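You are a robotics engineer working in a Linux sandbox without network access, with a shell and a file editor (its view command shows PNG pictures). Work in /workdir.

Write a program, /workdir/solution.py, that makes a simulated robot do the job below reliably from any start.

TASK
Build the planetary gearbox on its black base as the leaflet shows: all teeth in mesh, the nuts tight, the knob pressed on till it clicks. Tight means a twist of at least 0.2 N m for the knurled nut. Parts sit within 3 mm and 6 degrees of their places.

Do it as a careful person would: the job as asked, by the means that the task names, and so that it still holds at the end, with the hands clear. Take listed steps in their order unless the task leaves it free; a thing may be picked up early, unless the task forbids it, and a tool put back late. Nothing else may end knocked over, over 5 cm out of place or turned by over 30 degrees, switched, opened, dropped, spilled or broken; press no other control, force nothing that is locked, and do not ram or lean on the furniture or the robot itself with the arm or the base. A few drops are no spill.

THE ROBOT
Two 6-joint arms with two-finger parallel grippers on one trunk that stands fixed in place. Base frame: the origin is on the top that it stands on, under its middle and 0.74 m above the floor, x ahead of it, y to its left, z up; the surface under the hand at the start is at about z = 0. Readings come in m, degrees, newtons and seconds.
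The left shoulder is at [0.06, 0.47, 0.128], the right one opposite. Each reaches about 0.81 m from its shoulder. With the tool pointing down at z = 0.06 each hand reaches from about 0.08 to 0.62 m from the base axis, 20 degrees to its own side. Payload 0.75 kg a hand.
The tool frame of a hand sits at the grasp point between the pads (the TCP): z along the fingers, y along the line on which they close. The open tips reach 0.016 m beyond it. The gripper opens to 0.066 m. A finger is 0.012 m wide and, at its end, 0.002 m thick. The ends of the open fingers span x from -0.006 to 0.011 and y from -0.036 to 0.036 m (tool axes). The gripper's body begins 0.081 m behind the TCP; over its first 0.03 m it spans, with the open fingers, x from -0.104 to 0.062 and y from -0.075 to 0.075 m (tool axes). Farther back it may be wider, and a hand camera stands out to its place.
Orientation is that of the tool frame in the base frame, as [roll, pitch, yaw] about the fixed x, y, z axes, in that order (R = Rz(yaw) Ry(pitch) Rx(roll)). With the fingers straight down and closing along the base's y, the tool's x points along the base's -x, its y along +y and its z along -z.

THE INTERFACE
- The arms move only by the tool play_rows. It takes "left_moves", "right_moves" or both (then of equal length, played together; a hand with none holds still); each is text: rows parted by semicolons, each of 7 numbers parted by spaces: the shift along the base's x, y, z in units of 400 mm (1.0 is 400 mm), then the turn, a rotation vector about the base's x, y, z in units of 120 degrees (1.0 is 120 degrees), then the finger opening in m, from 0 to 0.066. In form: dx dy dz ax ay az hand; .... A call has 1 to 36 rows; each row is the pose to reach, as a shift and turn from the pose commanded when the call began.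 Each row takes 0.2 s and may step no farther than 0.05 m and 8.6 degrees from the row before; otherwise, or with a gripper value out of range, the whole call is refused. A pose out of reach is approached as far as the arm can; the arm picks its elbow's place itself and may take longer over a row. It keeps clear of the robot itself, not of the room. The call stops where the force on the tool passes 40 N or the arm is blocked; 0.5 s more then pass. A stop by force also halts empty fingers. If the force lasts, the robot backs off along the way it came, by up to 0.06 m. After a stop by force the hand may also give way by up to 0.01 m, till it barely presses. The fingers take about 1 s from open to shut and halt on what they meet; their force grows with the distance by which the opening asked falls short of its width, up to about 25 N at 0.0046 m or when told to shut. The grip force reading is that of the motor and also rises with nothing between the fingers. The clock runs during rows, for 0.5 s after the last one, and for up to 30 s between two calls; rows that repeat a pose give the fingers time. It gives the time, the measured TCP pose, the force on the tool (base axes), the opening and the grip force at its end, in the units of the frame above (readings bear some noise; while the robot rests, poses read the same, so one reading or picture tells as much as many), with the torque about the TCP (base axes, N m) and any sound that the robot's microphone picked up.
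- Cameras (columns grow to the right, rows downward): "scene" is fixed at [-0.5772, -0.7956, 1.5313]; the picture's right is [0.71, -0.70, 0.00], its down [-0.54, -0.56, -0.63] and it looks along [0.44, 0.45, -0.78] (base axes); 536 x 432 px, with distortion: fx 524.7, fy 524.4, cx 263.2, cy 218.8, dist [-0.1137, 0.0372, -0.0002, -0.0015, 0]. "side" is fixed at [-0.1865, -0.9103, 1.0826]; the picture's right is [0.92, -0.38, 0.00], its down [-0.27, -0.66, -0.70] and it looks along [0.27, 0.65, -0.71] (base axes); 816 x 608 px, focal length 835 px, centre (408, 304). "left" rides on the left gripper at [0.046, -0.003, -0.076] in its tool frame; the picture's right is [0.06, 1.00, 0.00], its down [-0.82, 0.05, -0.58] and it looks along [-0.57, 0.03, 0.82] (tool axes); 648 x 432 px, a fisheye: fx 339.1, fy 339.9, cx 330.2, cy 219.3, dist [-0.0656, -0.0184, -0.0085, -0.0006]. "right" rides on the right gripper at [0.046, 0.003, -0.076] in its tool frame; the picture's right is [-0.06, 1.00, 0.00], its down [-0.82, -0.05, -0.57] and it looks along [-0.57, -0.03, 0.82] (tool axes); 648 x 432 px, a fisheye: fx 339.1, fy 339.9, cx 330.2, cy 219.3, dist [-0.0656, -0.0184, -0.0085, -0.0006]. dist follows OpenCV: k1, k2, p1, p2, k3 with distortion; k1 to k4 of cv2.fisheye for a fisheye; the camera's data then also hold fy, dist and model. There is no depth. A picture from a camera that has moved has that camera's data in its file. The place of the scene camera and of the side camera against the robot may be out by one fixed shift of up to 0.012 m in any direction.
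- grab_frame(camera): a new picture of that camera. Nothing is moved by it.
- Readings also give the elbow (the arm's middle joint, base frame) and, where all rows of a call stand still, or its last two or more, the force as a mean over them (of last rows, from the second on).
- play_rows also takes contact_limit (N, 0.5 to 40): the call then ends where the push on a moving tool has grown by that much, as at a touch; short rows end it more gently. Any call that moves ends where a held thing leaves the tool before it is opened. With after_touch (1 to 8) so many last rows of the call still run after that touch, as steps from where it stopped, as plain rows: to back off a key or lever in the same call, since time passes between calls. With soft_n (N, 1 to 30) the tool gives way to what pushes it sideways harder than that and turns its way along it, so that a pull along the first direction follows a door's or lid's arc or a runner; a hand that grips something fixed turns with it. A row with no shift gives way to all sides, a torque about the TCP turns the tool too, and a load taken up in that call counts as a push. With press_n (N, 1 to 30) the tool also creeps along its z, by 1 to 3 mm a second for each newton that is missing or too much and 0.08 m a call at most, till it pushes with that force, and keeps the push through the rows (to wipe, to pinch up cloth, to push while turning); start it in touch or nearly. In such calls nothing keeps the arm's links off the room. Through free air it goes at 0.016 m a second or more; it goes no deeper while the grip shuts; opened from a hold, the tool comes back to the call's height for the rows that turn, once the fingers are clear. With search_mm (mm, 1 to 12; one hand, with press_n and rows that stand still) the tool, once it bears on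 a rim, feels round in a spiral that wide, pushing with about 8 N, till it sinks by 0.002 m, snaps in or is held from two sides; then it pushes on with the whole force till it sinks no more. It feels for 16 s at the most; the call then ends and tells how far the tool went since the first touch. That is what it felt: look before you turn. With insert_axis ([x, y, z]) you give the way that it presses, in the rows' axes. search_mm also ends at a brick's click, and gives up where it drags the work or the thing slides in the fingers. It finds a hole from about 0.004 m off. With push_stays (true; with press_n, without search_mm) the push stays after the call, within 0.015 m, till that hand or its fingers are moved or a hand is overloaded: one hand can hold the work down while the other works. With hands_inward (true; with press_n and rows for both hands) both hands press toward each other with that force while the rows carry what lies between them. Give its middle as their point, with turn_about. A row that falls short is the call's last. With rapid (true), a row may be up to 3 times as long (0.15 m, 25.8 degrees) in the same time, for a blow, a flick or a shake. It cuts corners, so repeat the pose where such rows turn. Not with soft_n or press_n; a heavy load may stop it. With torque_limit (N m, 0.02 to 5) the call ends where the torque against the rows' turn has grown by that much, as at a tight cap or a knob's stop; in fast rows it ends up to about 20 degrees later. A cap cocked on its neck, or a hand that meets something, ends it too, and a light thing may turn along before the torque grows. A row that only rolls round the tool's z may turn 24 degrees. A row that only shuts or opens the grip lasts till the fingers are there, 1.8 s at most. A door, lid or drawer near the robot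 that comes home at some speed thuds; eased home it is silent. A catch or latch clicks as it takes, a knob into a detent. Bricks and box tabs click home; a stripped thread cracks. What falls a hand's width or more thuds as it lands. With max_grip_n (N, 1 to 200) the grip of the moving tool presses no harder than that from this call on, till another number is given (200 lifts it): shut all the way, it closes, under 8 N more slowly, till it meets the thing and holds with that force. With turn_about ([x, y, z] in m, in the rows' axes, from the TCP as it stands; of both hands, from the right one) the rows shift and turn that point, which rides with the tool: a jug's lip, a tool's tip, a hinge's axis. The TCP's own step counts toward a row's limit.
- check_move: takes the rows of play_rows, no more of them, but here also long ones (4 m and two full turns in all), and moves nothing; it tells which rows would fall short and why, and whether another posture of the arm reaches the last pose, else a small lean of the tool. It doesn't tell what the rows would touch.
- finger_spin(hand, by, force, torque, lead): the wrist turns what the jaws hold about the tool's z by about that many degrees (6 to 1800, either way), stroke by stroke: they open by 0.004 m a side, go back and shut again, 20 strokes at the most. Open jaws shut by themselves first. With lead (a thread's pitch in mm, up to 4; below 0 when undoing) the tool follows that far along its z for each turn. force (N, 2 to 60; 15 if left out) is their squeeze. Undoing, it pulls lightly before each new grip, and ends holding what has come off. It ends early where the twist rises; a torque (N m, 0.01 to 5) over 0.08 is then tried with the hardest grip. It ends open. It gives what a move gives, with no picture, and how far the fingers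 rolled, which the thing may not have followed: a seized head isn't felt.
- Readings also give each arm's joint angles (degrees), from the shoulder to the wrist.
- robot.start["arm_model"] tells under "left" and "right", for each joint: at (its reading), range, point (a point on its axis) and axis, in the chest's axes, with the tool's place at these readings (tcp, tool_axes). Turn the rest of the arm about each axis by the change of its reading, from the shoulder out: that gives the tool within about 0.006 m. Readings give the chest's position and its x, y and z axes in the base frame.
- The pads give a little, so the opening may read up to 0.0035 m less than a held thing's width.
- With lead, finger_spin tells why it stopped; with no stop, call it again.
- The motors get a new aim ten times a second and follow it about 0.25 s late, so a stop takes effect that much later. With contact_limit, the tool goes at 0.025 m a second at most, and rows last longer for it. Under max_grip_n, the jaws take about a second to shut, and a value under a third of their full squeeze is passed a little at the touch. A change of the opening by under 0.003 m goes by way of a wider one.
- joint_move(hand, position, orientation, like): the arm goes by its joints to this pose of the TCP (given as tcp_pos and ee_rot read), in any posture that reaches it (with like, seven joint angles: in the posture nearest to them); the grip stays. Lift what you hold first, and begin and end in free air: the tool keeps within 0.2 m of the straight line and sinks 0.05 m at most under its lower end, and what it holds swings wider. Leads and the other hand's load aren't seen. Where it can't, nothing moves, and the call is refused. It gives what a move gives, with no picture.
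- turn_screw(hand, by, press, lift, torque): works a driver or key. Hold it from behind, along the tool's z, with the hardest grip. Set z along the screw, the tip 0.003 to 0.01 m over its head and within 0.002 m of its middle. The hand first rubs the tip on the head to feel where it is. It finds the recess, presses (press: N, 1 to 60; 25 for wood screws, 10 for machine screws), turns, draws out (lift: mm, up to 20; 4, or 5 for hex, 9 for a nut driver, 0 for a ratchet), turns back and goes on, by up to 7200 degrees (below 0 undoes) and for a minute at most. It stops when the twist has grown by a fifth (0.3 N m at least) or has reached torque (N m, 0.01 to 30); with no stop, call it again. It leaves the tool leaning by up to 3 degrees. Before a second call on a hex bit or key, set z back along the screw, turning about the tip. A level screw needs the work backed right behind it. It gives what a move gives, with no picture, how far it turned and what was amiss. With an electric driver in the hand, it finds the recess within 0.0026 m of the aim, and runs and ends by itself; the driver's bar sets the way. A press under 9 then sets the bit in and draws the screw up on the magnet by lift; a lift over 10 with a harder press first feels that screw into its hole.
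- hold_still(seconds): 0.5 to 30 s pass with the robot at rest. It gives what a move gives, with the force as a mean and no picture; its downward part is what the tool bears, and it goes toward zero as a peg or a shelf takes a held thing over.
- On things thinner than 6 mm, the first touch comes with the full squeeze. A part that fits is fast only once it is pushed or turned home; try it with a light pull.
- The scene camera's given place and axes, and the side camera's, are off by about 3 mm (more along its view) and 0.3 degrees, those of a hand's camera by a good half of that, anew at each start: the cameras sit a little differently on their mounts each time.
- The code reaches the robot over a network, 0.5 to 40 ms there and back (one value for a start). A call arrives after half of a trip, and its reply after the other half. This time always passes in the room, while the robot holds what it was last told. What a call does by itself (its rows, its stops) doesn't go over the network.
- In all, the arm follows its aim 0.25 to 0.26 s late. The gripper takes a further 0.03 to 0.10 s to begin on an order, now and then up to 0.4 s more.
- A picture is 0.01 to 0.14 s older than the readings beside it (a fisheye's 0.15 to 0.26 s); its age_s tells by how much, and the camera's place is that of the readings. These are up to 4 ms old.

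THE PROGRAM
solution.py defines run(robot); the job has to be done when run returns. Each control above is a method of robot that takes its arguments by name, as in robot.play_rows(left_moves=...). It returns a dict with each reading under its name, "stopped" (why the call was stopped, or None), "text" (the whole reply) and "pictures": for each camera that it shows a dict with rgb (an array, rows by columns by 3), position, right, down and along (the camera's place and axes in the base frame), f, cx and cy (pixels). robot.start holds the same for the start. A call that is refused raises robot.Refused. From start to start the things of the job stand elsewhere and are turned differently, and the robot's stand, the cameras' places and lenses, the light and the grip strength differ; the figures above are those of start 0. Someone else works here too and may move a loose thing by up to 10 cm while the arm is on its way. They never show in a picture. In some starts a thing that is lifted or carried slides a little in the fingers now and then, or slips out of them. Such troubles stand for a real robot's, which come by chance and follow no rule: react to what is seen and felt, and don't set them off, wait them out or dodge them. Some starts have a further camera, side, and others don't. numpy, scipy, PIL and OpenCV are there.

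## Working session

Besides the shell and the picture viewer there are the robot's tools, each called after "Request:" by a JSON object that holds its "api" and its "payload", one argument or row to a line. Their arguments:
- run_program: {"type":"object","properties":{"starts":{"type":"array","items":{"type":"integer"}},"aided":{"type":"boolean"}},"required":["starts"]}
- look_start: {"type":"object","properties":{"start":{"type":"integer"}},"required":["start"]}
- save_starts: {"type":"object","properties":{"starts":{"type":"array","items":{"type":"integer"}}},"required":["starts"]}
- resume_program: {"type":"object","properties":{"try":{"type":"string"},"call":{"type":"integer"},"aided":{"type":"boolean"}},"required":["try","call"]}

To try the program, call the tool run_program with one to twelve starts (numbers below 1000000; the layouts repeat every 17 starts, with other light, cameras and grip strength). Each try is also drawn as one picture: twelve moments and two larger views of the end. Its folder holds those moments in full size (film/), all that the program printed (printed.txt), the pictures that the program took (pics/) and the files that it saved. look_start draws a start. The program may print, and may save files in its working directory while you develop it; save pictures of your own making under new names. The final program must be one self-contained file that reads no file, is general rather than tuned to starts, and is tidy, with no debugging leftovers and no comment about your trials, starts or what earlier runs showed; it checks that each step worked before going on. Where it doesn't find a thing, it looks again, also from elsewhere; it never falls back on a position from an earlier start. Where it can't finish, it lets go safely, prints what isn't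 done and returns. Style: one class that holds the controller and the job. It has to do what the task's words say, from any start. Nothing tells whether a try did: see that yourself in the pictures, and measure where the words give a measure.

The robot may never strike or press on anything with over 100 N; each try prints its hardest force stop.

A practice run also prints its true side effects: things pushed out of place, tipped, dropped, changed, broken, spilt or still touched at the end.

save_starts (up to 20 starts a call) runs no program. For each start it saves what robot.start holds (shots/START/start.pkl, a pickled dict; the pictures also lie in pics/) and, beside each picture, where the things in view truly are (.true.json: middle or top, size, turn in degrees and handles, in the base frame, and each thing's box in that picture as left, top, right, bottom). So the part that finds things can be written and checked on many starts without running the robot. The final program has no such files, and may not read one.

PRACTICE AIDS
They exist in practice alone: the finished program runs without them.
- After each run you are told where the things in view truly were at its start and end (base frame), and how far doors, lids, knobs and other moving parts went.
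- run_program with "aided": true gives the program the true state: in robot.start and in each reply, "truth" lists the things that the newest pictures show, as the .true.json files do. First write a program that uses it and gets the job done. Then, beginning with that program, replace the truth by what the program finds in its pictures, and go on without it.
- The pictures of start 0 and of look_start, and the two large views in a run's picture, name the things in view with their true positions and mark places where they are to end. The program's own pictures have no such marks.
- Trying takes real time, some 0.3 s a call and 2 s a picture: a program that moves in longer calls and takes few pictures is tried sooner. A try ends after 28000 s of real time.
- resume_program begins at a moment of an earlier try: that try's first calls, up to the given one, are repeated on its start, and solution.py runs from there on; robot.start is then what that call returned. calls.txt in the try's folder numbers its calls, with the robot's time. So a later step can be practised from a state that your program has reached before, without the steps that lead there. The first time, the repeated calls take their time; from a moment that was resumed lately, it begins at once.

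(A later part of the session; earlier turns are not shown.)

```bash
cd /workdir && cat src/6_class.py | sed -n 1,480p
```

```text
# ---------------------------------------------------------------- the robot and its job

# Places to look from, as heading toward the other arm, radius from the shoulder, height, lean.
BASE_OUTLOOKS = [(70, 0.33, 0.27, 0), (52, 0.36, 0.27, 0), (35, 0.28, 0.28, 10), (88, 0.25, 0.27, 10)]
TABLE_OUTLOOKS = [(105, 0.2, 0.26, 5), (90, 0.17, 0.24, -20), (45, 0.2, 0.24, -20),
                  (0, 0.2, 0.24, -20), (0, 0.25, 0.28, 10), (30, 0.28, 0.28, 10)]
PARKED = (0, 0.22, 0.25, 0)

LEAFLET = ["bush", "output carrier", "ring", *["planet"] * 3, "middle carrier", "ring",
           *["planet"] * 3, "sun", "cover", *["nut"] * 3, "knob"]
GEARS = ("planet", "sun")
PROUD = {"planet": 5.5, "sun": 5.5, "nut": 10}  # mm by which a part may seem to stand above its seat
STUD_TOP = 100 * MM
SNUG, TIGHT = 0.15, 0.3  # twist on a nut, N m
CLEARLY_SEEN = 0.42  # quality of a fit
STEEPEST = rad([-50, 40])  # the leans at which the hand still clears the table


class GearboxBuilder:
    """Moves the arms, keeps track of the parts and does the leaflet's steps in order."""

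    def __init__(self, robot):
        self.robot = robot
        self.reading = robot.start
        self.arms = [Bag(name=name, shoulder=shoulder, error=np.zeros(6), opening=OPEN, held=None)
                     for name, shoulder in SHOULDERS.items()]
        self.base = None
        self.room = Bag(heights=np.full(GRID_X.shape, -1, "f4"))
        self.loose = []  # parts still to be fitted, with poses in the robot's frame
        self.built = []  # parts in the gearbox, with poses in the frame of its base
        self.rotor = []  # of these, the topmost carrier and the gears on it
        self.clicked = False

    # ------------------------------------------------------------ moving

    def read_pose(self, arm):
        turn = Rotation.from_euler("xyz", self.reading[f"{arm.name}_ee_rot"], degrees=True)
        return pose(turn.as_matrix(), self.reading[f"{arm.name}_tcp_pos"])

    def joints(self, arm):
        return backward(SHOULDERS[arm.name], self.read_pose(arm)) + arm.error

    def tool(self, arm):
        return forward(arm.shoulder, self.joints(arm))

    def gap(self, arm):
        return self.reading[f"{arm.name}_opening"]

    def slack(self, arm):
        """How far the joints' aims lead them, as far as friction accounts for it."""
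        return np.clip(arm.aim - self.joints(arm), -STICTION, STICTION)

    def push(self, arm):
        """How far the tool is aimed into what it touches; a millimetre is about a newton."""
        q = self.joints(arm)
        return (jacobian(arm.shoulder, q) @ (arm.aim - q - self.slack(arm)))[:3]

    def take_over(self, arm):
        """Orders the pose that the arm reads, so that its command is known from here on."""
        self.forget_lead(arm)
        self.reading = self.robot.joint_move(hand=arm.name,
                                             position=self.reading[f"{arm.name}_tcp_pos"],
                                             orientation=self.reading[f"{arm.name}_ee_rot"])

    def forget_lead(self, arm):
        arm.aim = self.joints(arm)
        arm.command = arm.aim - arm.error

    def send(self, arm, moves, change, **options):
        """Plays rows that change the joints' aim by so much; False where they were cut short."""
        rows = [np.r_[move[:3] / 0.4, move[3:] / rad(120), arm.opening] for move in moves]
        text = ";".join(" ".join(f"{value:.6f}" for value in row) for row in rows)
        self.reading = self.robot.play_rows(**{f"{arm.name}_moves": text}, **options)
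        arm.aim, arm.command = arm.aim + change, arm.command + change
        self.clicked |= any(sound in self.reading["text"] for sound in ("click", "snap"))
        cut_short = self.reading["stopped"] or "out of reach" in self.reading["text"]
        if cut_short:
            self.forget_lead(arm)
        self.check_grip(arm)
        return not cut_short

    def check_grip(self, arm):
        if arm.held and self.gap(arm) < (arm.held.width - 6) * MM:
            kind, arm.held = arm.held.kind, None
            raise InterruptedError(f"the {kind} is not between the fingers")

    def play(self, arm, aims):
        """Takes the joints' aims through the given ones, in rows of an allowed length."""
        path = np.clip(np.array(aims) - arm.aim + arm.command, JOINT_LOW - rad(8), JOINT_HIGH + rad(4))
        poses = [forward(arm.shoulder, arm.command)]
        for last, q in zip([arm.command, *path], path):
            step = twist(poses[-1], forward(arm.shoulder, q))
            count = 1 + int(max(norm(step[:3]) / 0.049, norm(step[3:]) / rad(8.3)))
            poses += [forward(arm.shoulder, each) for each in np.linspace(last, q, count + 1)[1:]]
        return self.send(arm, [twist(poses[0], each) for each in poses[1:]], path[-1] - arm.command)

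    def roll(self, arm, opening, angle, step=23, **options):
        """Sets the fingers, then rolls the hand about its own axis."""
        self.play(arm, [arm.aim - self.slack(arm)])
        arm.opening = opening
        axis = forward(arm.shoulder, arm.command)[:3, 2]
        angles = np.linspace(0, angle, 2 + int(abs(deg(angle)) / step))
        return self.send(arm, [np.r_[0, 0, 0, axis * each] for each in angles],
                         np.eye(6)[5] * angle, **options)

    def follow(self, arm, route, speed=1.0, touching=False):
        """Moves through joint waypoints, easing in and out, with each aim set past the friction.

        In free air, a lead beyond the friction is an error of the reckoning and is forgotten.
        """
        here, slack = self.joints(arm), self.slack(arm)
        if not touching:
            arm.aim = here + slack
        push = arm.aim - here - slack
        fine = np.vstack([np.linspace(a, b, 7)[:-1] for a, b in zip([here, *route], route)]
                         + [route[-1]])
        poses = [forward(arm.shoulder, q) for q in fine]
        steps = np.array([twist(a, b) for a, b in zip(poses, poses[1:])])
        way = np.r_[0, np.cumsum(np.maximum(norm(steps[:, :3], axis=1) / 0.042,
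                                            norm(steps[:, 3:], axis=1) / rad(7.4)) + 1e-9)]
        pace = np.r_[0.3, np.ones(int(way[-1] / speed + 0.3)), 0.6, 0.25]
        marks = np.cumsum(pace) / pace.sum() * way[-1]
        path = np.array([np.interp(marks, way, column) for column in fine.T]).T
        aims = []
        for last, q in zip([here, *path], path):
            heading = np.clip((q - last) / rad(0.04), -1, 1)
            slack = slack + heading * STICTION - abs(heading) * slack
            aims.append(q + slack + push)
        return all(self.play(arm, piece) for piece in np.array_split(aims, 1 + len(aims) // 23))

    def glide(self, arm, goal, speed=0.3, touching=False):
        """Moves the tool along a straight line."""
        here = self.tool(arm)
        shares = np.linspace(0, 1, 2 + int(norm(twist(here, goal)[:3]) / 0.01))[1:]
        route = [backward(arm.shoulder, part_way(here, goal, share)) for share in shares]
        route = np.clip(route, JOINT_LOW - rad(6), JOINT_HIGH + rad(3))
        return self.follow(arm, route, speed, touching)

    def home_in(self, arm, goal, across, height):
        """Corrects until the fingertips are within so many mm of the goal's; False if far off.

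        The joints overshoot small steps, so a small miss is made up only in part.
        """
        halts = 0
        for attempt in range(13):
            miss = twist(self.tool(arm) @ pose(position=TIP), goal @ pose(position=TIP))
            worst = max(norm(miss[:2]) / (across * MM), abs(miss[2]) / (height * MM),
                        norm(miss[3:]) / rad(0.4 + 0.4 * across))
            if attempt == 12 or halts == 2 or worst < max(1, attempt / 5):
                break
            share = 0.65 if attempt and norm(miss[:3]) < 7 * MM else 1
            halts += not self.glide(arm, part_way(self.tool(arm), goal, share))
        return norm(miss[:2]) < (across + 4) * MM and abs(miss[2]) < (height + 7) * MM

    def settle(self, arm, goal, across, height):
        if not self.home_in(arm, goal, across, height):
            raise InterruptedError(f"the {arm.name} hand does not get to its place")

    def fingers(self, arm, opening):
        arm.opening = min(opening, OPEN)
        self.send(arm, np.zeros((2, 6)), 0)

    def bodies(self, but=None):
        """Everything known on the table, as (kind, pose in the robot's frame)."""
        if self.base is None:
            return []
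        return ([("base", self.base)]
                + [(part.kind, self.base @ part.pose) for part in self.built if part is not but]
                + [(part.kind, part.pose) for part in self.loose if part is not but])

    def swing(self, arm, goal):
        """Takes the tool to a pose in free air, by a wider way where the first is barred."""
        for detour in range(3):
            if self.follow(arm, self.route(arm, goal, detour), 1 - 0.3 * detour):
                return
        raise InterruptedError(f"the way of the {arm.name} hand is barred")

    def route(self, arm, goal, detour):
        """Joint waypoints of the roomiest of a few ways to a pose."""
        maps = obstacle_maps(self.room.heights, self.bodies())
        points = hand_points(self.gap(arm))
        if arm.held:
            points = np.vstack([points, carry(arm.held.pose, SHAPES[arm.held.kind].point[::3])])
        start, end = self.joints(arm), backward(arm.shoulder, goal)

        def lifted(q, height):
            return backward(arm.shoulder, raised(forward(arm.shoulder, q), height))

        def drawn_in(q, radius):
            place = np.r_[arm.shoulder[:2] + radius * unit(q[0]), 0.19 + 0.02 * detour]
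            return np.r_[backward(arm.shoulder, tool_pose(place, q[0]))[:5], q[5]]

        def cost(route):
            path = np.vstack([np.linspace(a, b, 3 + int(deg(abs(b - a).max()) / 3))[1:]
                              for a, b in zip([start] + route, route)])[:-1]
            costs = [crowding(maps, carry(forward(arm.shoulder, q), points)) for q in path]
            return max(costs) + 3 * np.mean(costs) + 1000 * (min(map(joint_margin, path)) < -0.1)

        routes = [[end]] + [[via(start, size), via(end, size), end] for via, size in
                            ((lifted, 0.03), (lifted, 0.07), (drawn_in, 0.36), (drawn_in, 0.22))]
        routes = routes[2 * detour:]
        return routes[0] if cost(routes[0]) <= 3 else min(routes, key=cost)

    def go_to_outlook(self, arm, outlook):
        heading, radius, height, lean = outlook
        heading = -np.sign(arm.shoulder[1]) * rad(heading)
        place = np.r_[arm.shoulder[:2] + radius * unit(heading), height]
        if norm(self.tool(arm)[:3, 3] - place) > 0.03:
            self.swing(arm, tool_pose(place, heading, rad(lean)))

    def go_over(self, arm, place, aside=0):
        """Takes the hand to where its camera looks down on a place, from so many degrees aside."""
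        away = place[:2] - arm.shoulder[:2]
        heading = np.arctan2(away[1], away[0]) + rad(aside)
        spot = arm.shoulder[:2] + np.clip(norm(away) - 0.03, 0.2, 0.48) * unit(heading)
        self.swing(arm, tool_pose(np.r_[spot, 0.17], heading))

    def make_way_for(self, arm):
        for other in self.arms:
            if other is not arm:
                self.go_to_outlook(other, PARKED)

    def arm_for(self, place):
        """The arm nearest to a place, with the other one out of its way."""
        arm = min(self.arms, key=lambda each: norm(place - each.shoulder))
        self.make_way_for(arm)
        return arm

    # ------------------------------------------------------------ seeing

    def snap(self, arm):
        self.reading = self.robot.hold_still(seconds=0.5)
        picture = self.robot.grab_frame(camera=arm.name)["pictures"][arm.name]
        return Bag(arm=arm, picture=picture, joints=self.joints(arm) - arm.error,
                   opening=self.gap(arm))

    def view_of(self, shot):
        arm = shot.arm
        return make_view(shot.picture, forward(arm.shoulder, shot.joints + arm.error), arm.mount,
                         shot.opening)

    def look(self, arm):
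        view = self.view_of(self.snap(arm))
        self.check_grip(arm)
        return view

    def get_bearings(self):
        """Finds the cameras' mounts, the base, the arms' errors, the room and the parts."""
        for arm in self.arms:
            picture = self.robot.grab_frame(camera=arm.name)["pictures"][arm.name]
            told = inverse(self.read_pose(arm)) @ camera_pose(picture)
            fitted = fit_mount(picture, told, OPEN)
            arm.mount = fitted.pose if fitted.quality > 0.5 else told
            self.take_over(arm)
        shots, sightings = [], []
        for arm in self.arms:
            self.make_way_for(arm)
            seen = []
            for outlook in BASE_OUTLOOKS:
                self.go_to_outlook(arm, outlook)
                shots.append(self.snap(arm))
                view = self.view_of(shots[-1])
                found = find_base(view)
                if found.quality > CLEARLY_SEEN:
                    seen.append((arm.name, shots[-1].joints, inverse(view.tool) @ found.pose))
                if len(seen) == 2:
                    break
            if not seen:
                raise RuntimeError(f"the {arm.name} camera does not find the base")
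            sightings += seen
            for outlook in TABLE_OUTLOOKS:
                self.go_to_outlook(arm, outlook)
                shots.append(self.snap(arm))
        self.base, errors = fit_arm_errors(sightings)
        for arm in self.arms:
            arm.error, arm.shoulder = errors[arm.name][:6], arm.shoulder + errors[arm.name][6:]
            arm.aim, arm.base = arm.aim + arm.error, self.base
        views = [self.view_of(shot) for shot in shots]
        self.room = measure_room(table_map(views), self.base)
        self.loose = self.parts_in(views, None)

    def parts_in(self, views, lost):
        """The loose parts that the views show beside the gearbox."""
        hull = carry(self.base, plate(0, self.headroom() - 0.02, circle(0.07)).corners.reshape(-1, 3))
        for view in views if self.built else []:
            cv2.fillConvexPoly(view.clear, cv2.convexHull(pixels_of(view, hull).astype("i4")), 0)
        return spot_parts(views, table_map(views), self.room, lost)

    def is_missing(self, kind):
        known = self.built + [part for part in self.loose if part.quality > CLEARLY_SEEN]
        return sum(part.kind == kind for part in known) < LEAFLET.count(kind)

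    def look_for(self, arm, kind):
        """Notes a part of a kind that lies near the place under this hand, or on the gearbox."""
        place = self.tool(arm)[:2, 3]
        self.go_over(arm, place)
        found = [part for part in self.parts_in([self.look(arm)], kind)
                 if part.kind == kind and norm(part.pose[:2, 3] - place) < 0.15
                 and not any(overlap(part, known) for known in self.loose)]
        self.loose += found[:1]
        if norm(place - self.base[:2, 3]) < 0.15 and self.is_missing(kind):
            self.look_on_gearbox(kind)

    def look_on_gearbox(self, kind):
        """Notes a part that has fallen on the gearbox, where two views agree on it."""
        arm, views = self.arm_for(self.base[:3, 3]), []
        for aside in 7, -7, 0:
            self.go_over(arm, self.base[:3, 3], aside)
            views.insert(0, view := self.look(arm))
            self.sight_stack(arm, view)
            view.eye = self.base @ inverse(arm.base) @ view.eye
        others = self.bodies()
        for view in views:
            agreed = [sorted((refine(each, alone(kind), fit.pose, FREE_SPREAD, others) for each in views),
                             key=lambda fit: stray_merit(kind, fit, others))[1]
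                      for fit in spot_perched(view, kind, self.base, self.headroom(), others)]
            best = max(agreed, key=lambda fit: stray_merit(kind, fit, others), default=None)
            if best and stray_merit(kind, best, others) > 0.33:
                self.loose.append(Bag(kind=kind, pose=set_back(view, kind, best.pose),
                                      quality=best.quality, perched=True))
                return

    def hunt(self, kind, shift):
        """Searches the whole table for a lost kind of part, with the outlooks shifted sideways."""
        views = []
        for arm, (heading, *rest) in product(self.arms, BASE_OUTLOOKS + TABLE_OUTLOOKS):
            self.make_way_for(arm)
            self.go_to_outlook(arm, (heading + shift, *rest))
            views.append(self.look(arm))
        self.loose = self.parts_in(views, kind)
        if self.is_missing(kind):
            self.look_on_gearbox(kind)

    def sight_loose(self, view, part, close):
        """Measures a loose part afresh, and from afar also how it lies; False where it is gone."""
        others = [body for body in self.bodies(part) if norm(body[1] - part.pose, axis=0)[3] < 0.17]
        kind, reach = part.kind, 12 if close else 40
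        if part.perched:
            found = search(view, alone(kind), [raised(part.pose, z * MM) for z in (-6, -3, 0, 3)],
                           reach // 2, FREE_SPREAD, others)
            found.pose = set_back(view, kind, found.pose)
        else:
            rests = [rest for rest in resting_poses(kind)
                     if not close or abs(tilt_of(rest) - tilt_of(part.pose)) < 0.1]
            level = upright(*foot_of(kind, part.pose), yaw_of(part.pose))
            found = fit_resting(view, kind, rests, level, reach, others)
        part.pose, part.quality = nearest(alike(kind, found.pose), part.pose), found.quality
        return found.quality > (0.2 if close else 0.3)

    def sight_held(self, arm, view):
        """Measures how the part sits in the fingers; a slide is believed where it fits better."""
        held, pinch = arm.held, view.tool @ pose(position=PINCH)
        body = [(held.kind, pose(position=-PINCH) @ held.pose)]
        freedom = np.array([1, 1, 1, 1 if SHAPES[held.kind].radius > 25 * MM else 0.25, 1,
                            1 if LOOKS[held.kind].period else 0.1])
        pivots = [pose(rot_y(angle)) for angle in rad(np.arange(-42, 43, 7))]
        trials = [([pinch], HELD_SPREAD, 0)] + [
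            ([raised(pinch, z * MM) @ pivot for pivot in pivots], SLID_SPREAD,
             0.05 if held.kind == "knob" else 0.015) for z in (-6, -3, 0, 3, 6)]
        best = 0.2
        for guesses, spread, doubt in trials:
            found = search(view, body, guesses, 20, spread * freedom)
            found = refine(view, body, found.pose, spread * freedom)
            move = twist(pinch, found.pose)
            merit = found.quality - doubt - 5 * norm(move[:3]) - 0.1 * norm(move[3:])
            if merit > best:
                best, held.pose = merit, inverse(view.tool) @ found.pose @ body[0][1]

    def sight_stack(self, arm, view):
        """Measures the base's pose as this arm sees it, and how far the gears have turned."""
        fixed = [part for part in self.built if part.kind in ("bush", "ring", "cover")]
        found = search(view, alone("base") + [(part.kind, part.pose) for part in fixed],
                       [arm.base, self.base], 16, STACK_SPREAD, self.screens(arm, view, fixed)[1:])
        if found.quality > 0.25:
            arm.base = found.pose
        if self.rotor:
            self.sight_rotor(arm, view)

    def screens(self, arm, view, but):
        """What may hide these parts of the gearbox: the base, its other parts and a held one."""
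        screens = [("base", arm.base)] + [(part.kind, arm.base @ part.pose) for part in self.built
                                          if all(part is not other for other in but)]
        return screens + ([(arm.held.kind, view.tool @ arm.held.pose)] if arm.held else [])

    def sight_rotor(self, arm, view):
        """Follows the topmost carrier and its gears, which turn at a touch."""
        screens = self.screens(arm, view, self.rotor)
        hub = upright(*self.rotor[0].pose[:3, 3])

        def rolled(angle):
            spin = {"planet": -3 * angle, "sun": 3 * angle}
            return [(part.kind, inverse(hub) @ part.pose @ upright(yaw=spin.get(part.kind, 0)))
                    for part in self.rotor]

        def best(angles):
            slid = [(slide(view, rolled(angle), frame, 2, screens)[0], angle, frame) for angle in angles
                    for frame in [arm.base @ upright(z=hub[2, 3], yaw=angle)]]
            return max((refine(view, rolled(angle), frame, ROTOR_SPREAD, screens)
                        for _, angle, frame in sorted(slid, key=lambda entry: -entry[0])[:2]),
                       key=lambda fit: fit.quality)

        found = best(rad(np.arange(-6, 7, 2)))
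        if found.quality < 0.35:
            found = best(rad(np.arange(-60, 61, 2)))
        if found.quality > 0.3 and found.support > 60:
            moved = inverse(arm.base) @ found.pose
            for part, (_, at) in zip(self.rotor, rolled(yaw_of(moved))):
                part.pose = upright(*moved[:2, 3], hub[2, 3], yaw_of(moved)) @ at

    def sight_seated(self, arm, part):
        """Fits a part at or above its seat; the fit's pose is in the frame of that seat."""
        view = self.look(arm)
        self.sight_stack(arm, view)
        seat, screens = arm.base @ part.pose, self.screens(arm, view, [part])
        turns = turns_of(part.kind, 6 if part.kind in GEARS else 360)
        found = max((refine(view, alone(part.kind), seat @ raised(turn, z * MM), SEATED_SPREAD, screens)
                     for z in (0, 4, 8, 12, 16) for turn in turns), key=lambda fit: fit.quality)
        found.pose = inverse(seat) @ found.pose
        return found

    # ------------------------------------------------------------ planning

    def stance_cost(self, arm, tool, rise, points, maps):
        """The cost of working at a tool pose and of rising straight up from it."""
        cost = max(posture_cost(backward(arm.shoulder, raised(tool, z)) - arm.error)
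                   for z in (0, rise))
        return cost if cost > BLOCKED else cost + crowding(maps, carry(tool, points))

    def gearbox_cost(self, arm, tool, rise, opening, maps):
        """The cost of a stance with the fingertips among the parts of the gearbox."""
        points = hand_points(opening)
        tips = points[:, 2] > -0.01
        cost = self.stance_cost(arm, tool, rise, points[~tips], maps)
        return cost + (cost < BLOCKED and tip_crowding(self.bodies()[:1 + len(self.built)],
                                                       carry(tool, points[tips])))

    def best_seat(self, arm, step, seats, grip, maps):
        """The cost of the seat that is easiest to serve with this grip, and that seat.

        A part that is held by its very edge serves none: it would tip out at the first touch.
        """
        costs = [self.gearbox_cost(arm, raised(self.base @ seat @ grip, step.rest - 1.5 * MM),
                                   self.headroom() - seat[2, 3], (GRIPS[step.kind].width + 4) * MM, maps)
                 for seat in seats]
        by_edge = carry(grip, TIP)[2] > SHAPES[step.kind].height - 3 * MM
        return min(costs) + 3 * BLOCKED * by_edge, seats[np.argmin(costs)]

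    def grips_for(self, step):
        """Ways to hold a part, the best first: direct ones suit its seat, others right it."""
        maps, options = obstacle_maps(self.room.heights, self.bodies()), []
        spec = GRIPS[step.kind]
        for arm, angle, side, lean in product(self.arms, spec.angles,
                                              (1, -1) if LOOKS[step.kind].period == 120 else (1,),
                                              (0, 8, -8, 16, -16, 24, -24, 32)):
            grip = grip_pose(step.kind, rad(angle), side, rad(lean))
            cost, _ = self.best_seat(arm, step, step.seats(), grip, maps)
            options.append(Bag(arm=arm, grip=grip, width=spec.width, direct=cost < DETOUR,
                               suits="standing", cost=min(cost, DETOUR) + 0.45 * abs(lean) + 0.1 * lean))
        for arm, heading, lean in product(self.arms, (0, pi) if step.kind in FALLS else (),
                                          rad(np.arange(-180, 180, 5))):
            options.append(Bag(arm=arm, grip=righting_grip(step.kind, heading, lean),
                               width=FALLS[step.kind].width, direct=False, suits="fallen",
                               cost=50 * abs(lean - np.clip(lean, *STEEPEST)) + 10 * abs(lean)))
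        for arm in self.arms if step.kind == "planet" else ():
            options.append(Bag(arm=arm, grip=FACE_GRIP, width=16, direct=False, suits="perched", cost=60))
        return sorted(options, key=lambda option: option.cost)

    def taking_cost(self, option, part, tool, maps):
        """The cost of taking hold of a loose part at a tool pose, which the camera should see."""
        opening = opening_for(part, option.width)
        if part.perched:
            cost = self.gearbox_cost(option.arm, tool, 0.06, opening, maps) - option.cost / 2
        else:
            cost = self.stance_cost(option.arm, tool, 0.06, hand_points(opening), maps)
        return (cost + option.cost + 100 * max(0, 0.64 + tool[2, :3] @ SIGHT[:, 2])
                + 30 * abs(tool[2, 1]) + 500 * max(0, CLEARLY_SEEN - part.quality))

    def plan(self, step, failed):
        """The easiest way to take a part toward its seat, unlike the ways that failed, or None.
```

```bash
cd /workdir && cat src/6_class.py | sed -n 478,850p
```

```text
    def plan(self, step, failed):
        """The easiest way to take a part toward its seat, unlike the ways that failed, or None.

        A part that lies on the gearbox comes first, and any grip may do for it.
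        """
        best, options = Bag(cost=BLOCKED, part=None), self.grips_for(step)
        for part in sorted(self.loose, key=lambda part: not part.perched):
            if part.kind != step.kind or best.part and best.part.perched:
                continue
            maps = obstacle_maps(self.room.heights, self.bodies(part))
            state = "fallen" if tilt_of(part.pose) > 0.1 else "standing"
            for option in options:
                if option.cost / (1 + part.perched) > best.cost or not (
                        part.perched or option.suits == state):
                    continue
                for start, shy in product(alike(step.kind, part.pose),
                                          (0,) if option.suits == "standing" else (0, 3, 5)):
                    tool = raised(start @ option.grip, shy * MM)
                    if tool[2, 2] > -0.6 or abs(tool[2, 1]) > (0.5 if part.perched else 0.3):
                        continue
                    cost = self.taking_cost(option, part, tool, maps) + shy ** 2 + sum(
                        40 * near(way.tool, tool, 0.02) + 40 * (way.part is part) for way in failed)
                    if cost < best.cost:
                        best = Bag(**{**vars(option), "cost": cost, "grip": inverse(start) @ tool},
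                                   part=part, tool=tool)
        if not best.part:
            return None
        best.part.pose = best.tool @ inverse(best.grip)
        return best

    def find_way(self, step, failed):
        """A way to take a part; where none is known, the table is searched again."""
        shifts = [0, 15, -15]
        while not (way := self.plan(step, failed)):
            if not shifts:
                raise RuntimeError(f"no {step.kind} is to be found within reach")
            self.hunt(step.kind, shifts.pop(0))
        return way

    def open_place(self, arm):
        """A tool pose that has the held part on the table, with room to take hold of it again."""
        held, maps = arm.held, obstacle_maps(self.room.heights, self.bodies())
        room = cv2.distanceTransform((self.room.free & (maps[0] < 0)).astype("u1"), cv2.DIST_L2, 5)
        lean = np.clip(lean_for(held.pose), *STEEPEST)
        next_lean = -0.7 * lean * (abs(lean_for(held.pose) - lean) > 0.3)
        points, options = hand_points(OPEN), []
        for heading, radius in product(rad(np.arange(-100, 101, 3)), np.arange(0.2, 0.52, 0.02)):
            place = np.r_[arm.shoulder[:2] + radius * unit(heading), 0]
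            spare = lookup(room, cells_of(place)) * CELL - SHAPES[held.kind].radius
            for turn in rad(np.arange(-135, 136, 45)) if spare > 0.012 else ():
                tool = tool_pose((0, 0, 0), heading + turn, lean)
                tool[:3, 3] = place - foot_of(held.kind, tool @ held.pose)
                tool = raised(tool, max(0, 2 * MM - carry(tool, points)[:, 2].min()))
                again = tool_pose(place + [0, 0, 0.024], heading + turn, next_lean)
                options.append((sum(self.stance_cost(arm, each, 0.06, points, maps)
                                    for each in (tool, again)) - 1000 * min(spare, 0.06), tool))
        if not options:
            raise RuntimeError(f"there is no room to put the {held.kind} down")
        return min(options, key=lambda option: option[0])[1]

    def headroom(self):
        """The height at which a part's foot passes over the gearbox."""
        return 0.014 + max([STUD_TOP] + [part.pose[2, 3] + SHAPES[part.kind].height
                                         for part in self.built])

    # ------------------------------------------------------------ handling

    def pick(self, arm, part, grip, width):
        """Takes up a loose part, measuring it afresh on the way down."""
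        self.make_way_for(arm)
        arm.opening = opening_for(part, width)
        self.swing(arm, raised(part.pose @ grip, 0.075))
        for height, leeway, close in (0.04, 6, False), (0.025 * part.perched, 2.5, True):
            planned = part.pose @ grip
            self.settle(arm, raised(planned, height), 2.5, leeway)
            if not self.sight_loose(self.look(arm), part, close):
                self.loose = [other for other in self.loose if other is not part]
                raise InterruptedError(f"the {part.kind} is not where it was")
            if not near(planned, part.pose @ grip, 0.015):
                raise InterruptedError(f"the {part.kind} has moved")
        self.grasp(arm, part, grip, width)
        self.rise(arm, 0.05)
        self.sight_held(arm, self.look(arm))

    def grasp(self, arm, part, grip, width):
        self.settle(arm, part.pose @ grip, 1, 1.2)
        held = Bag(kind=part.kind, pose=inverse(self.tool(arm)) @ part.pose, width=width)
        held.pose[1, 3] = inverse(grip)[1, 3]
        self.loose = [other for other in self.loose if other is not part]
        self.fingers(arm, (width - 10) * MM)
        arm.held = held
        self.check_grip(arm)

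    def let_go(self, arm):
        """Lifts the hand clear, after standing what it holds in the open, as upright as it can."""
        try:
            if arm.held:
                self.rise(arm, self.headroom() - (self.tool(arm) @ arm.held.pose)[2, 3])
                tool = self.open_place(arm)
                self.swing(arm, raised(tool, 0.06))
                self.home_in(arm, raised(tool, 8 * MM), 3, 3)
                self.glide(arm, tool, 0.2)
                self.fingers(arm, self.gap(arm) + 13 * MM)
        except InterruptedError:
            if arm.held:
                raise
        self.release(arm)

    def ease(self, arm):
        """Takes back what the aim has been pushed beyond the hand's place."""
        if norm(self.push(arm)) > MM:
            self.play(arm, np.linspace(arm.aim, self.joints(arm) + self.slack(arm), 3)[1:])

    def lower(self, arm, goal, entry, rest):
        """Lowers the held part toward the tool pose goal, feeling its way with a light push.

        The part meets its seat entry above the goal, and is to stop rest above it.
        """
        point = arm.held.pose[:3, 3]
        foot = pose(position=carry(goal, point))
        probe, stalls = np.eye(4), 0
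        for _ in range(45):
            *aside, left = carry(self.tool(arm), point) - foot[:3, 3]
            if left < rest + MM or stalls > 8:
                break
            touching, inside = left < entry + 1.5 * MM, left < entry - 5 * MM
            spare = (9 if inside else 5) * MM + touching * self.push(arm)[2]
            step = np.clip(spare, 0, min(left - rest, (7 if inside else 3) * MM))
            if spare < 1.5 * MM:
                stalls += 1
                probe = upright(*(0.6 + 0.15 * stalls) * MM * unit(2.4 * stalls), 0,
                                0.6 * MM / SHAPES[arm.held.kind].radius * np.sin(1.7 * stalls))
            elif inside:
                probe = upright(*0.5 * np.array(aside))
            elif left > entry + 8 * MM:
                step = left - entry - 5 * MM
            if not self.glide(arm, raised(foot @ probe @ inverse(foot) @ goal, left - step), 0.2,
                              touching):
                break
        self.ease(arm)

    def carry_over(self, arm, step):
        """Brings the held part over the seat that suits the way it is held; gives that seat."""
        grip = inverse(arm.held.pose)
        cost, seat = self.best_seat(arm, step, step.seats(), grip,
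                                    obstacle_maps(self.room.heights, self.bodies()))
        if cost > BLOCKED:
            raise InterruptedError(f"the {step.kind} sits badly in the fingers")
        self.swing(arm, raised(arm.base @ seat @ grip, self.headroom() - seat[2, 3]))
        return seat

    def insert(self, arm, step, seat):
        """Lines the held part up with a seat and lowers it till it is well in; gives the seat."""
        held, maps = arm.held, obstacle_maps(self.room.heights, self.bodies())
        entry = step.rim - seat[2, 3]
        lowered, attempts = False, 0
        for _ in range(11):
            view = self.look(arm)
            self.sight_held(arm, view)
            self.sight_stack(arm, view)
            seat = nearest(step.seats(), seat)
            goal = arm.base @ seat @ inverse(held.pose)
            off = inverse(arm.base @ seat) @ view.tool @ held.pose
            tips = carry(inverse(held.pose), hand_points(self.gap(arm)))[:, 2].min()
            rest = step.rest + np.clip(GRIPS[step.kind].height * MM - tips, 0, 2 * MM)
            enough = min(rest + (3 if attempts < 2 else 9) * MM, entry - 4.7 * MM)
            if lowered and off[2, 3] < enough and tilt_of(off) < rad(8) and norm(off[:2, 3]) < 5 * MM:
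                return seat
            if lowered:
                self.rise(arm, entry + 9 * MM - off[2, 3])
                lowered = False
            elif self.best_seat(arm, step, [seat], inverse(held.pose), maps)[0] > 2 * BLOCKED:
                break
            elif off[2, 3] > entry + 0.022 or norm(off[:2, 3]) > 5 * MM or tilt_of(off) > rad(4):
                self.settle(arm, raised(goal, max(off[2, 3] - 2 * MM, entry + 0.01)), 2.5, 4)
                self.settle(arm, raised(goal, entry + 0.011), 2, 4)
            else:
                self.lower(arm, goal, entry, rest)
                lowered, attempts = True, attempts + 1
        raise InterruptedError(f"the {step.kind} does not go in")

    def nut_stance(self, arm, nut, angle, height):
        """The tool's pose round a nut, leaning only as far as the arm's reach makes it."""
        tips = carry(arm.base @ nut.pose, (0, 0, height))
        heading = np.arctan2(*(tips - arm.shoulder)[1::-1])
        for lean in rad(np.arange(16)):
            tool = tool_pose(tips, heading, lean) @ upright(yaw=angle) @ pose(position=-NUT_TIP)
            if backward(arm.shoulder, tool)[2] > rad(41):
                break
        return tool

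    def screw(self, nut):
        """Runs a nut down its stud, stroke by stroke, till it has twice borne the full twist."""
        arm = self.arm_for((self.base @ nut.pose)[:3, 3])
        self.swing(arm, self.nut_stance(arm, nut, 0, 0.045))
        leaning, stops = self.nut_stance(arm, nut, 0, 0.01)[2, 2] > -np.cos(rad(3.5)), 0
        proud = 8 * MM
        for _ in range(50):
            span = rad(100 if stops or leaning else 300)
            self.fingers(arm, 40 * MM)
            self.home_in(arm, self.nut_stance(arm, nut, self.joints(arm)[5], 0.03), 4, 8)
            self.roll(arm, 40 * MM, -span / 2 - self.joints(arm)[5])
            self.home_in(arm, self.nut_stance(arm, nut, -span / 2, 0.03), 2.5, 8)
            found = self.sight_seated(arm, nut)
            if found.quality > 0.28:
                proud = np.clip(found.pose[2, 3], 0, 8 * MM)
            if not self.home_in(arm, self.nut_stance(arm, nut, -span / 2, 7 * MM + proud / 2), 1.5, 2):
                continue
            turned = self.roll(arm, 16 * MM, span, 3 if stops else 23 if proud > 2 * MM else 10,
                               torque_limit=TIGHT if stops else SNUG)
            resisted = not turned and "torque grew" in self.reading["text"] and self.gap(arm) > 21 * MM
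            stops = stops + 1 if resisted and proud < 3 * MM else 0
            if stops == 3:
                break
        self.release(arm)
        found = self.inspect(arm, nut)
        if stops < 3 or found.quality < 0.28 or found.pose[2, 3] > 3 * MM:
            raise RuntimeError("a nut does not come tight")

    def press(self, arm):
        """Pushes down harder and harder, till a click is heard."""
        for _ in range(6):
            if self.clicked or not self.glide(arm, raised(self.tool(arm), -6 * MM), 0.2, True):
                break
        self.ease(arm)

    def rise(self, arm, height):
        if height > 0:
            self.glide(arm, raised(self.tool(arm), height))

    def release(self, arm):
        """Lets go and rises clear. Fingers whose backs bear on the ring would lift it along."""
        arm.held, wide = None, min(OPEN, self.gap(arm) + 5 * MM)
        for _ in range(4):
            self.fingers(arm, wide)
            if self.gap(arm) > wide - MM:
                break
            self.fingers(arm, self.gap(arm) - 0.2 * MM)
            self.rise(arm, 3 * MM)
        self.rise(arm, max(0.03, self.headroom() + 0.01 - carry(self.tool(arm), TIP)[2]))
        self.fingers(arm, OPEN)

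    def inspect(self, arm, part):
        """The pose of a part just put in, in the frame of its seat; in doubt it looks again."""
        found = self.sight_seated(arm, part)
        for aside in 0, 4, -4:
            if found.quality > 0.4:
                break
            self.go_over(arm, (self.base @ part.pose)[:3, 3], aside)
            found = max(found, self.sight_seated(arm, part), key=lambda fit: fit.quality)
        return found

    def mount(self, arm, step, grip):
        """Puts the held part in and checks it; takes hold again where it stands proud."""
        seat, built, rotor = self.carry_over(arm, step), self.built, self.rotor
        self.clicked = False
        for attempt in range(4):
            try:
                seat = self.insert(arm, step, seat)
                if step.kind == "knob":
                    self.press(arm)
            except InterruptedError:
                if arm.held:
                    raise
            part, slipped = Bag(kind=step.kind, pose=seat), arm.held is None
            self.add(part)
            try:
                self.release(arm)
                found = self.inspect(arm, part)
            finally:
                self.built, self.rotor, seat = built, rotor, part.pose
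            if found.quality < (0.4 if slipped else 0.28) or found.pose[2, 3] < -7 * MM:
                raise InterruptedError(f"the {step.kind} is not in its seat")
            if found.pose[2, 3] < PROUD.get(step.kind, 3.5) * MM and (
                    self.clicked or step.kind != "knob"):
                if step.kind in ("ring", "cover", *GEARS):
                    part.pose = seat @ upright(*found.pose[:2, 3], 0, yaw_of(found.pose))
                return self.add(part)
            if attempt < 3:
                part.pose = arm.base @ seat @ found.pose
                arm.opening = (GRIPS[step.kind].width + 7) * MM
                self.swing(arm, raised(part.pose @ grip, self.headroom() - seat[2, 3]))
                self.settle(arm, raised(part.pose @ grip, 0.02), 1.5, 4)
                self.grasp(arm, part, grip, GRIPS[step.kind].width)
        raise RuntimeError(f"the {step.kind} does not come home")

    def add(self, part):
        self.built = self.built + [part]
        self.rotor = [part] if "carrier" in part.kind else self.rotor + [part] * (part.kind in GEARS)
        return part

    def fit_part(self, kind, places, rim, rest=1 * MM):
        """Puts a part of a kind into one of places().

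        It meets a rim at the given height, and is let go with rest still to sink.
        """
        step = Bag(kind=kind, rim=rim, rest=rest,
                   seats=lambda: [seat for place in places() for seat in alike(kind, place)])
        failed = []
        while len(failed) < 14:
            way = self.find_way(step, failed)
            try:
                self.pick(way.arm, way.part, way.grip, way.width)
                if way.direct:
                    return self.mount(way.arm, step, way.grip)
            except InterruptedError as hitch:
                print(f"Trying again: {hitch}.")
            failed.append(way)
            self.let_go(way.arm)
            if all(part is not way.part for part in self.loose):
                self.look_for(way.arm, kind)
        raise RuntimeError(f"the {kind} could not be put in")

    # ------------------------------------------------------------ the leaflet

    def build_stage(self, carrier, floor, level):
        """Adds a ring on the floor and three planets at the level; gives the place of their sun."""
        ring = self.fit_part("ring", lambda: [upright(z=floor)], STUD_TOP)
        gap = yaw_of(ring.pose) + rad(5)

        def free_pins():
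            pins = carry(carrier.pose, np.c_[PINS * MM, np.zeros(3)])[:, :2] - ring.pose[:2, 3]
            radii = norm(pins, axis=1)[:, None]
            pins = ring.pose[:2, 3] + pins / radii * np.clip(radii - 0.2 * MM, 29.6 * MM, 30.6 * MM)
            return [upright(*pin, level, 3 * gap - 2 * yaw_of(carrier.pose)) for pin in pins
                    if all(norm(pin - part.pose[:2, 3]) > 0.012 for part in self.rotor)]

        for _ in range(3):
            self.fit_part("planet", free_pins, level + 17 * MM, floor + 12.7 * MM - level)
        return lambda: upright(*carrier.pose[:2, 3] / 2, level,
                               4 * yaw_of(carrier.pose) - 3 * gap + rad(15))

    def build(self):
        def between_studs(place):
            return [place @ upright(yaw=rad(30) * np.round(2 - yaw_of(place) / rad(30)))]

        def free_studs():
            return [upright(*stud, 84 * MM) for stud in STUDS * MM
                    if all(norm(stud - part.pose[:2, 3]) > 0.012 for part in self.built)]

        self.get_bearings()
        self.fit_part("bush", lambda: [upright(z=16 * MM)], 30 * MM, 5 * MM)
        carrier = self.fit_part("output carrier", lambda: between_studs(upright(z=17.5 * MM)),
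                                32 * MM, 2 * MM)
        sun_place = self.build_stage(carrier, 30 * MM, 37 * MM)
        carrier = self.fit_part("middle carrier", lambda: between_studs(sun_place()), 53 * MM)
        sun_place = self.build_stage(carrier, 54 * MM, 59.3 * MM)
        self.fit_part("sun", lambda: [sun_place()], 76 * MM)
        self.rotor = []
        self.fit_part("cover", lambda: [upright(z=78 * MM)], 111 * MM)
        for _ in range(3):
            self.screw(self.fit_part("nut", free_studs, STUD_TOP - MM, 6 * MM))
        self.fit_part("knob", lambda: [upright(z=97 * MM)], 110 * MM, 4 * MM)

    def stand_down(self):
        """Puts down what is still held and takes both hands clear."""
        for arm in self.arms:
            if arm.held or self.tool(arm)[2, 3] < self.headroom():
                self.let_go(arm)
            self.go_to_outlook(arm, PARKED)

    def work(self):
        for job in self.build, self.stand_down:
            try:
                job()
            except (RuntimeError, InterruptedError, self.robot.Refused) as trouble:
                print(f"Stopped: {trouble}.")
        left = LEAFLET[len(self.built):]
        print(f"Not fitted: {', '.join(left)}." if left else "The gearbox is built.")


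def run(robot):
    GearboxBuilder(robot).work()
```

```bash
cd /workdir && cat src/4_survey.py | sed -n 110,236p; sed -n 140,247p src/2_models.py
```

```text
    for shoulder in SHOULDERS.values():
        free &= np.hypot(np.maximum(GRID_X - shoulder[0], 0), GRID_Y - shoulder[1]) > 0.112
        heights[disc_on_grid(shoulder, 0.108)] = 0.02
        heights[disc_on_grid(shoulder, 0.065)] = 0.2
    return Bag(free=free, heights=heights)


def colour_mask(top, kind):
    hue = LOOKS[kind].hue
    if hue:
        return (top.vivid > 0.3) & (top.hue > hue[0]) & (top.hue < hue[1])
    coloured = cv2.dilate((top.vivid > 0.4).astype("u1"), np.ones((3, 3))) > 0
    return ~coloured & (top.warm + 0.25 * np.maximum(top.light - 0.1, 0) > 0.07)


def under_top(kind, frame, points):
    """Which of the points lie under the top of a part."""
    shape, points = SHAPES[kind], carry(inverse(frame), points)
    return points[:, 2] < lookup(shape.high, points[:, :2] / shape.cell + shape.half)


def within(kind, frame, points):
    shape, local = SHAPES[kind], carry(inverse(frame), points)
    return (under_top(kind, frame, points)
            & (local[:, 2] > lookup(shape.low, local[:, :2] / shape.cell + shape.half)))


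def core_of(kind, frame):
    """Points just inside a part, along its edges."""
    shape = SHAPES[kind]
    return carry(frame, shape.point - 1.5 * MM * (shape.normal + shape.other_normal))


def overlap(a, b):
    """Whether two things, each with a kind and a pose, claim the same room."""
    small, large = sorted((a, b), key=lambda thing: SHAPES[thing.kind].radius)
    foot = foot_of(small.kind, small.pose)
    return (norm(foot - foot_of(large.kind, large.pose)) < 0.022 or tilt_of(large.pose) < 0.1
            and under_top(large.kind, large.pose, foot + np.c_[circle(8 * MM, 8), np.zeros(8)]).any())


def fit_resting(view, kind, rests, level, reach, others=()):
    """The best fit of a part in one of these resting poses near a level frame.

    A pose on its side has more ways to fit by chance, so it has to fit clearly better; a nut
    on its head shows only faint edges.
    """
    view, fits = view if LOOKS[kind].hue else tinted(view), []
    for rest in rests:
        on_side, faint = abs(rest[2, 2]) < 0.99, kind == "nut" and rest[2, 2] < -0.99
        turns = ([upright(yaw=yaw) for yaw in rad(np.arange(0, 360, 10))] if on_side
                 else turns_of(kind, 5))
        fit = search(view, [(kind, rest)], [level @ turn for turn in turns], reach, RESTING_SPREAD,
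                     others, tries=3)
        fits.append(Bag(kind=kind, pose=upright(*fit.pose[:3, 3], yaw_of(fit.pose)) @ rest,
                        quality=fit.quality - 0.05 * on_side + 0.06 * faint, perched=False))
    return max(fits, key=lambda fit: fit.quality)


def spot_parts(views, top, room, lost=None):
    """The parts on the table in these views, whose map is top; a lost kind may have fallen over."""
    found = []
    for kind, look in LOOKS.items():
        outer, inner = np.array(look.patch) * MM
        for place in peaks(room.free & colour_mask(top, kind), outer, 0.35, inner)[:30]:
            place = np.r_[place, 0.008]
            showing = [view for view in views
                       if lookup(view.clear, pixels_of(view, place))
                       > 0.6 * outer * view.lens.focal[0] / norm(view.eye[:3, 3] - place)]
            fits = []
            for view in sorted(showing, key=lambda view: norm(view.eye[:3, 3] - place))[:2]:
                foot = point_at(view, pixels_of(view, place), 0.4 * SHAPES[kind].height)
                fits.append(fit_resting(view, kind, resting_poses(kind)[:None if kind == lost else 1],
                                        upright(*foot[:2]), int(6 / view.eye[2, 3])))
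            found += sorted(fits, key=lambda fit: fit.quality)[-1:]
    parts = []
    for part in sorted(found, key=lambda part: -part.quality + 0.05 * (part.kind == "nut")):
        least = 0.3 if part.kind in ("nut", lost) else 0.38
        if part.quality > least and not any(overlap(part, other) for other in parts):
            parts.append(part)
    return parts


def tumbles(kind):
    """Poses of a part, spread over all the ways in which it may lie with its middle at the origin."""
    period, middle = LOOKS[kind].period, upright(z=-SHAPES[kind].height / 2)
    step, steepest = {"ring": (8, 32), "cover": (8, 32), "planet": (15, 90)}.get(kind, (15, 180))
    return [pose(rot_z(way) @ rot_y(tilt) @ rot_z(-way)) @ turn @ middle
            for tilt in rad(np.arange(0, steepest + 1, step))
            for way in np.linspace(0, 2 * pi, 1 + int(np.sin(tilt) * 360 / step), endpoint=False)
            for turn in turns_of(kind, step if period > 30 else 10)]


def spot_perched(view, kind, base, ceiling, others):
    """The likeliest fits of a part that has fallen on the gearbox, whose parts are the others."""
    top, eye, radius = table_map([view]), view.eye[:3, 3], SHAPES[kind].radius
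    mask = colour_mask(top, kind) & ((top.light > -0.6) | (top.vivid > 0.3))

    def coloured(points):
        shadow = eye + (points - eye) * (eye[2] - GRID[0, 0, 2]) / (eye[2] - points[:, 2:])
        return lookup(mask, cells_of(shadow)).mean() > (0.3 if radius < 0.025 else 0.1)

    steps = 1.5 * radius * np.arange(-6, 7)
    patch = np.array([*product(steps / 12, steps / 12, [0])])
    poses, fits = tumbles(kind), []
    for place in carry(base, [*product(steps, steps, np.arange(ceiling, 0.01, -0.025))]):
        if norm(place[:2] - base[:2, 3]) < 0.11 and coloured(place + patch):
            reach = int(0.9 * radius * view.lens.focal[0] / norm(eye - place))
            fit = search(view, alone(kind), [pose(position=place) @ each for each in poses], reach,
                         FREE_SPREAD, others, tries=4)
            fits += [fit] * bool(coloured(core_of(kind, fit.pose)))
    return sorted(fits, key=lambda fit: -stray_merit(kind, fit, others))[:6]


def stray_merit(kind, fit, others):
    """How well a fit shows a part that is on the others, not in them; few edges count for little."""
    sunk, borne = (np.any([within(*other, core_of(kind, raised(fit.pose, z))) for other in others],
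                          axis=0).mean() for z in (0.004, -0.012))
    return (borne > 0) * max(0, 1 - 3 * sunk) * fit.quality * fit.support / (fit.support + 30)


def set_back(view, kind, frame):
    """A freely fitted pose, corrected for the blur that makes a part look larger and so nearer."""
    ray = middle_of(kind, frame) - view.eye[:3, 3]
    return pose(position=0.9 * ray * norm(ray) / view.lens.focal[0] / SHAPES[kind].radius) @ frame


        [drum(6, 15.5, 13, trust=0.3), bore(0, 16, 4.06)],
        [wall((14, 15.5), (circle(6, 34), circle(13, 34)), 0.25), bore(14, 15, 5, trust=0)]),
    "knob": solid(
        [drum(0, 18, 11.3)], [drum(18, 30, 21.6, (1, 1.1))], [drum(29, 30, 20.6, trust=0.6)]),
}


# period: the turn (degrees) after which a part looks the same; hue: its range against the
# table's colour, None for white and steel; patch: the outer and inner radius (mm) that it fills.
LOOKS = {
    "ring": Bag(period=120, hue=(-170, -115), patch=(57, 42)),
    "output carrier": Bag(period=120, hue=(85, 145), patch=(20, 0)),
    "middle carrier": Bag(period=120, hue=(21, 44), patch=(20, 0)),
    "bush": Bag(period=0, hue=(27, 52), patch=(20, 0)),
    "sun": Bag(period=30, hue=(42, 68), patch=(16, 0)),
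    "knob": Bag(period=0, hue=(-20, 20), patch=(22, 0)),
    "cover": Bag(period=120, hue=None, patch=(14, 0)),
    "planet": Bag(period=30, hue=None, patch=(14, 0)),
    "nut": Bag(period=0, hue=None, patch=(14, 0)),
}


def turns_of(kind, step):
    """Turns about the part's axis, step degrees apart, that cover all its looks."""
    period = LOOKS[kind].period or 1
    return [upright(yaw=yaw) for yaw in rad(wrap(np.arange(0, period, step), period))]


# How each part is pinched: the fingertips' middle (radius, angles round the axis and height; the
# fingers close along that radius), the width between them and their room on the way in (mm).
GRIPS = {
    "bush": Bag(radius=0, angles=[0], height=10.5, width=40, room=24),
    "output carrier": Bag(radius=11.6, angles=[0], height=15.5, width=52.5, room=13.5),
    "middle carrier": Bag(radius=11.6, angles=[0], height=19, width=52.5, room=13.5),
    "ring": Bag(radius=49.5, angles=range(25, 100, 10), height=15, width=13.3, room=18),
    "planet": Bag(radius=0, angles=[15], height=10, width=33, room=18),
    "sun": Bag(radius=0, angles=[0], height=21, width=11.5, room=22),
    "cover": Bag(radius=0, angles=range(0, 120, 15), height=10.5, width=31.8, room=18),
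    "nut": Bag(radius=0, angles=[0], height=5.5, width=26, room=18),
    "knob": Bag(radius=0, angles=[0], height=20, width=41, room=21),
}


def opening_for(part, width):
    """How far the fingers open to take a loose part; on the gearbox there is little room."""
    return min(OPEN, (width + (9 if part.perched else GRIPS[part.kind].room)) * MM)


def grip_pose(kind, angle, side, lean):
    """The tool's pose in the frame of a part that it grips."""
    grip = GRIPS[kind]
    tips = np.r_[unit(angle) * grip.radius, grip.height] * MM
    return tool_pose(tips, angle + side * pi / 2, lean) @ pose(position=-TIP)


# How a part that falls over comes to lie: its tilts (degrees), and the point (x, z) and the
# width (mm) at which it is then pinched along the axis of that tilt.
FALLS = {
    "bush": Bag(tilts=(73, 180), pinch=(0, 13), width=32),
    "output carrier": Bag(tilts=(46, 105, 180), pinch=(-29, 17), width=16),
    "middle carrier": Bag(tilts=(71, 105, 180), pinch=(-29, 21), width=16),
    "planet": Bag(tilts=(90,), pinch=(0, 9), width=33),
    "sun": Bag(tilts=(90, 109), pinch=(0, 30), width=11.5),
    "nut": Bag(tilts=(50, 90, 180), pinch=(0, 10.5), width=26),
    "knob": Bag(tilts=(60, 90, 180), pinch=(0, 24), width=41),
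}


def half_period(kind):
    return upright(yaw=rad(LOOKS[kind].period / 2))


def righting_grip(kind, heading, lean):
    """The tool's pose in the frame of a fallen part that it grips."""
    x, z = FALLS[kind].pinch
    return (inverse(half_period(kind)) @ tool_pose((x * MM, 0, z * MM), heading, lean)
            @ pose(position=-PINCH))


# The tool's pose in the frame of a planet that stands on edge and is pinched across its faces.
FACE_GRIP = pose(rot_y(-pi / 2) @ rot_z(-pi / 2), (8 * MM, 0, 8 * MM)) @ pose(position=-TIP)


def middle_of(kind, frame):
    return carry(frame, (0, 0, SHAPES[kind].height / 2))


def foot_of(kind, frame):
    """The point under a part's middle, at the height of its lowest edge."""
    return np.r_[middle_of(kind, frame)[:2], carry(frame, SHAPES[kind].point)[:, 2].min()]


def resting_poses(kind):
    """The ways in which a part can rest with its foot at the origin, the upright one first."""
    fallen = [pose(rot_y(rad(tilt))) @ half_period(kind)
              for tilt in (FALLS[kind].tilts if kind in FALLS else ())]
    return [np.eye(4)] + [pose(position=-foot_of(kind, frame)) @ frame for frame in fallen]


def alike(kind, frame):
    """The poses in which a part is no different from the part at this pose."""
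    frames = [frame]
    if kind == "planet" and tilt_of(frame) > 0.1:
        frames.append(frame @ pose(rot_y(pi), (0, 0, SHAPES[kind].height)))
    return [each @ upright(yaw=yaw) for each in frames
            for yaw in rad(np.arange(0, 360, LOOKS[kind].period or 15))]
```

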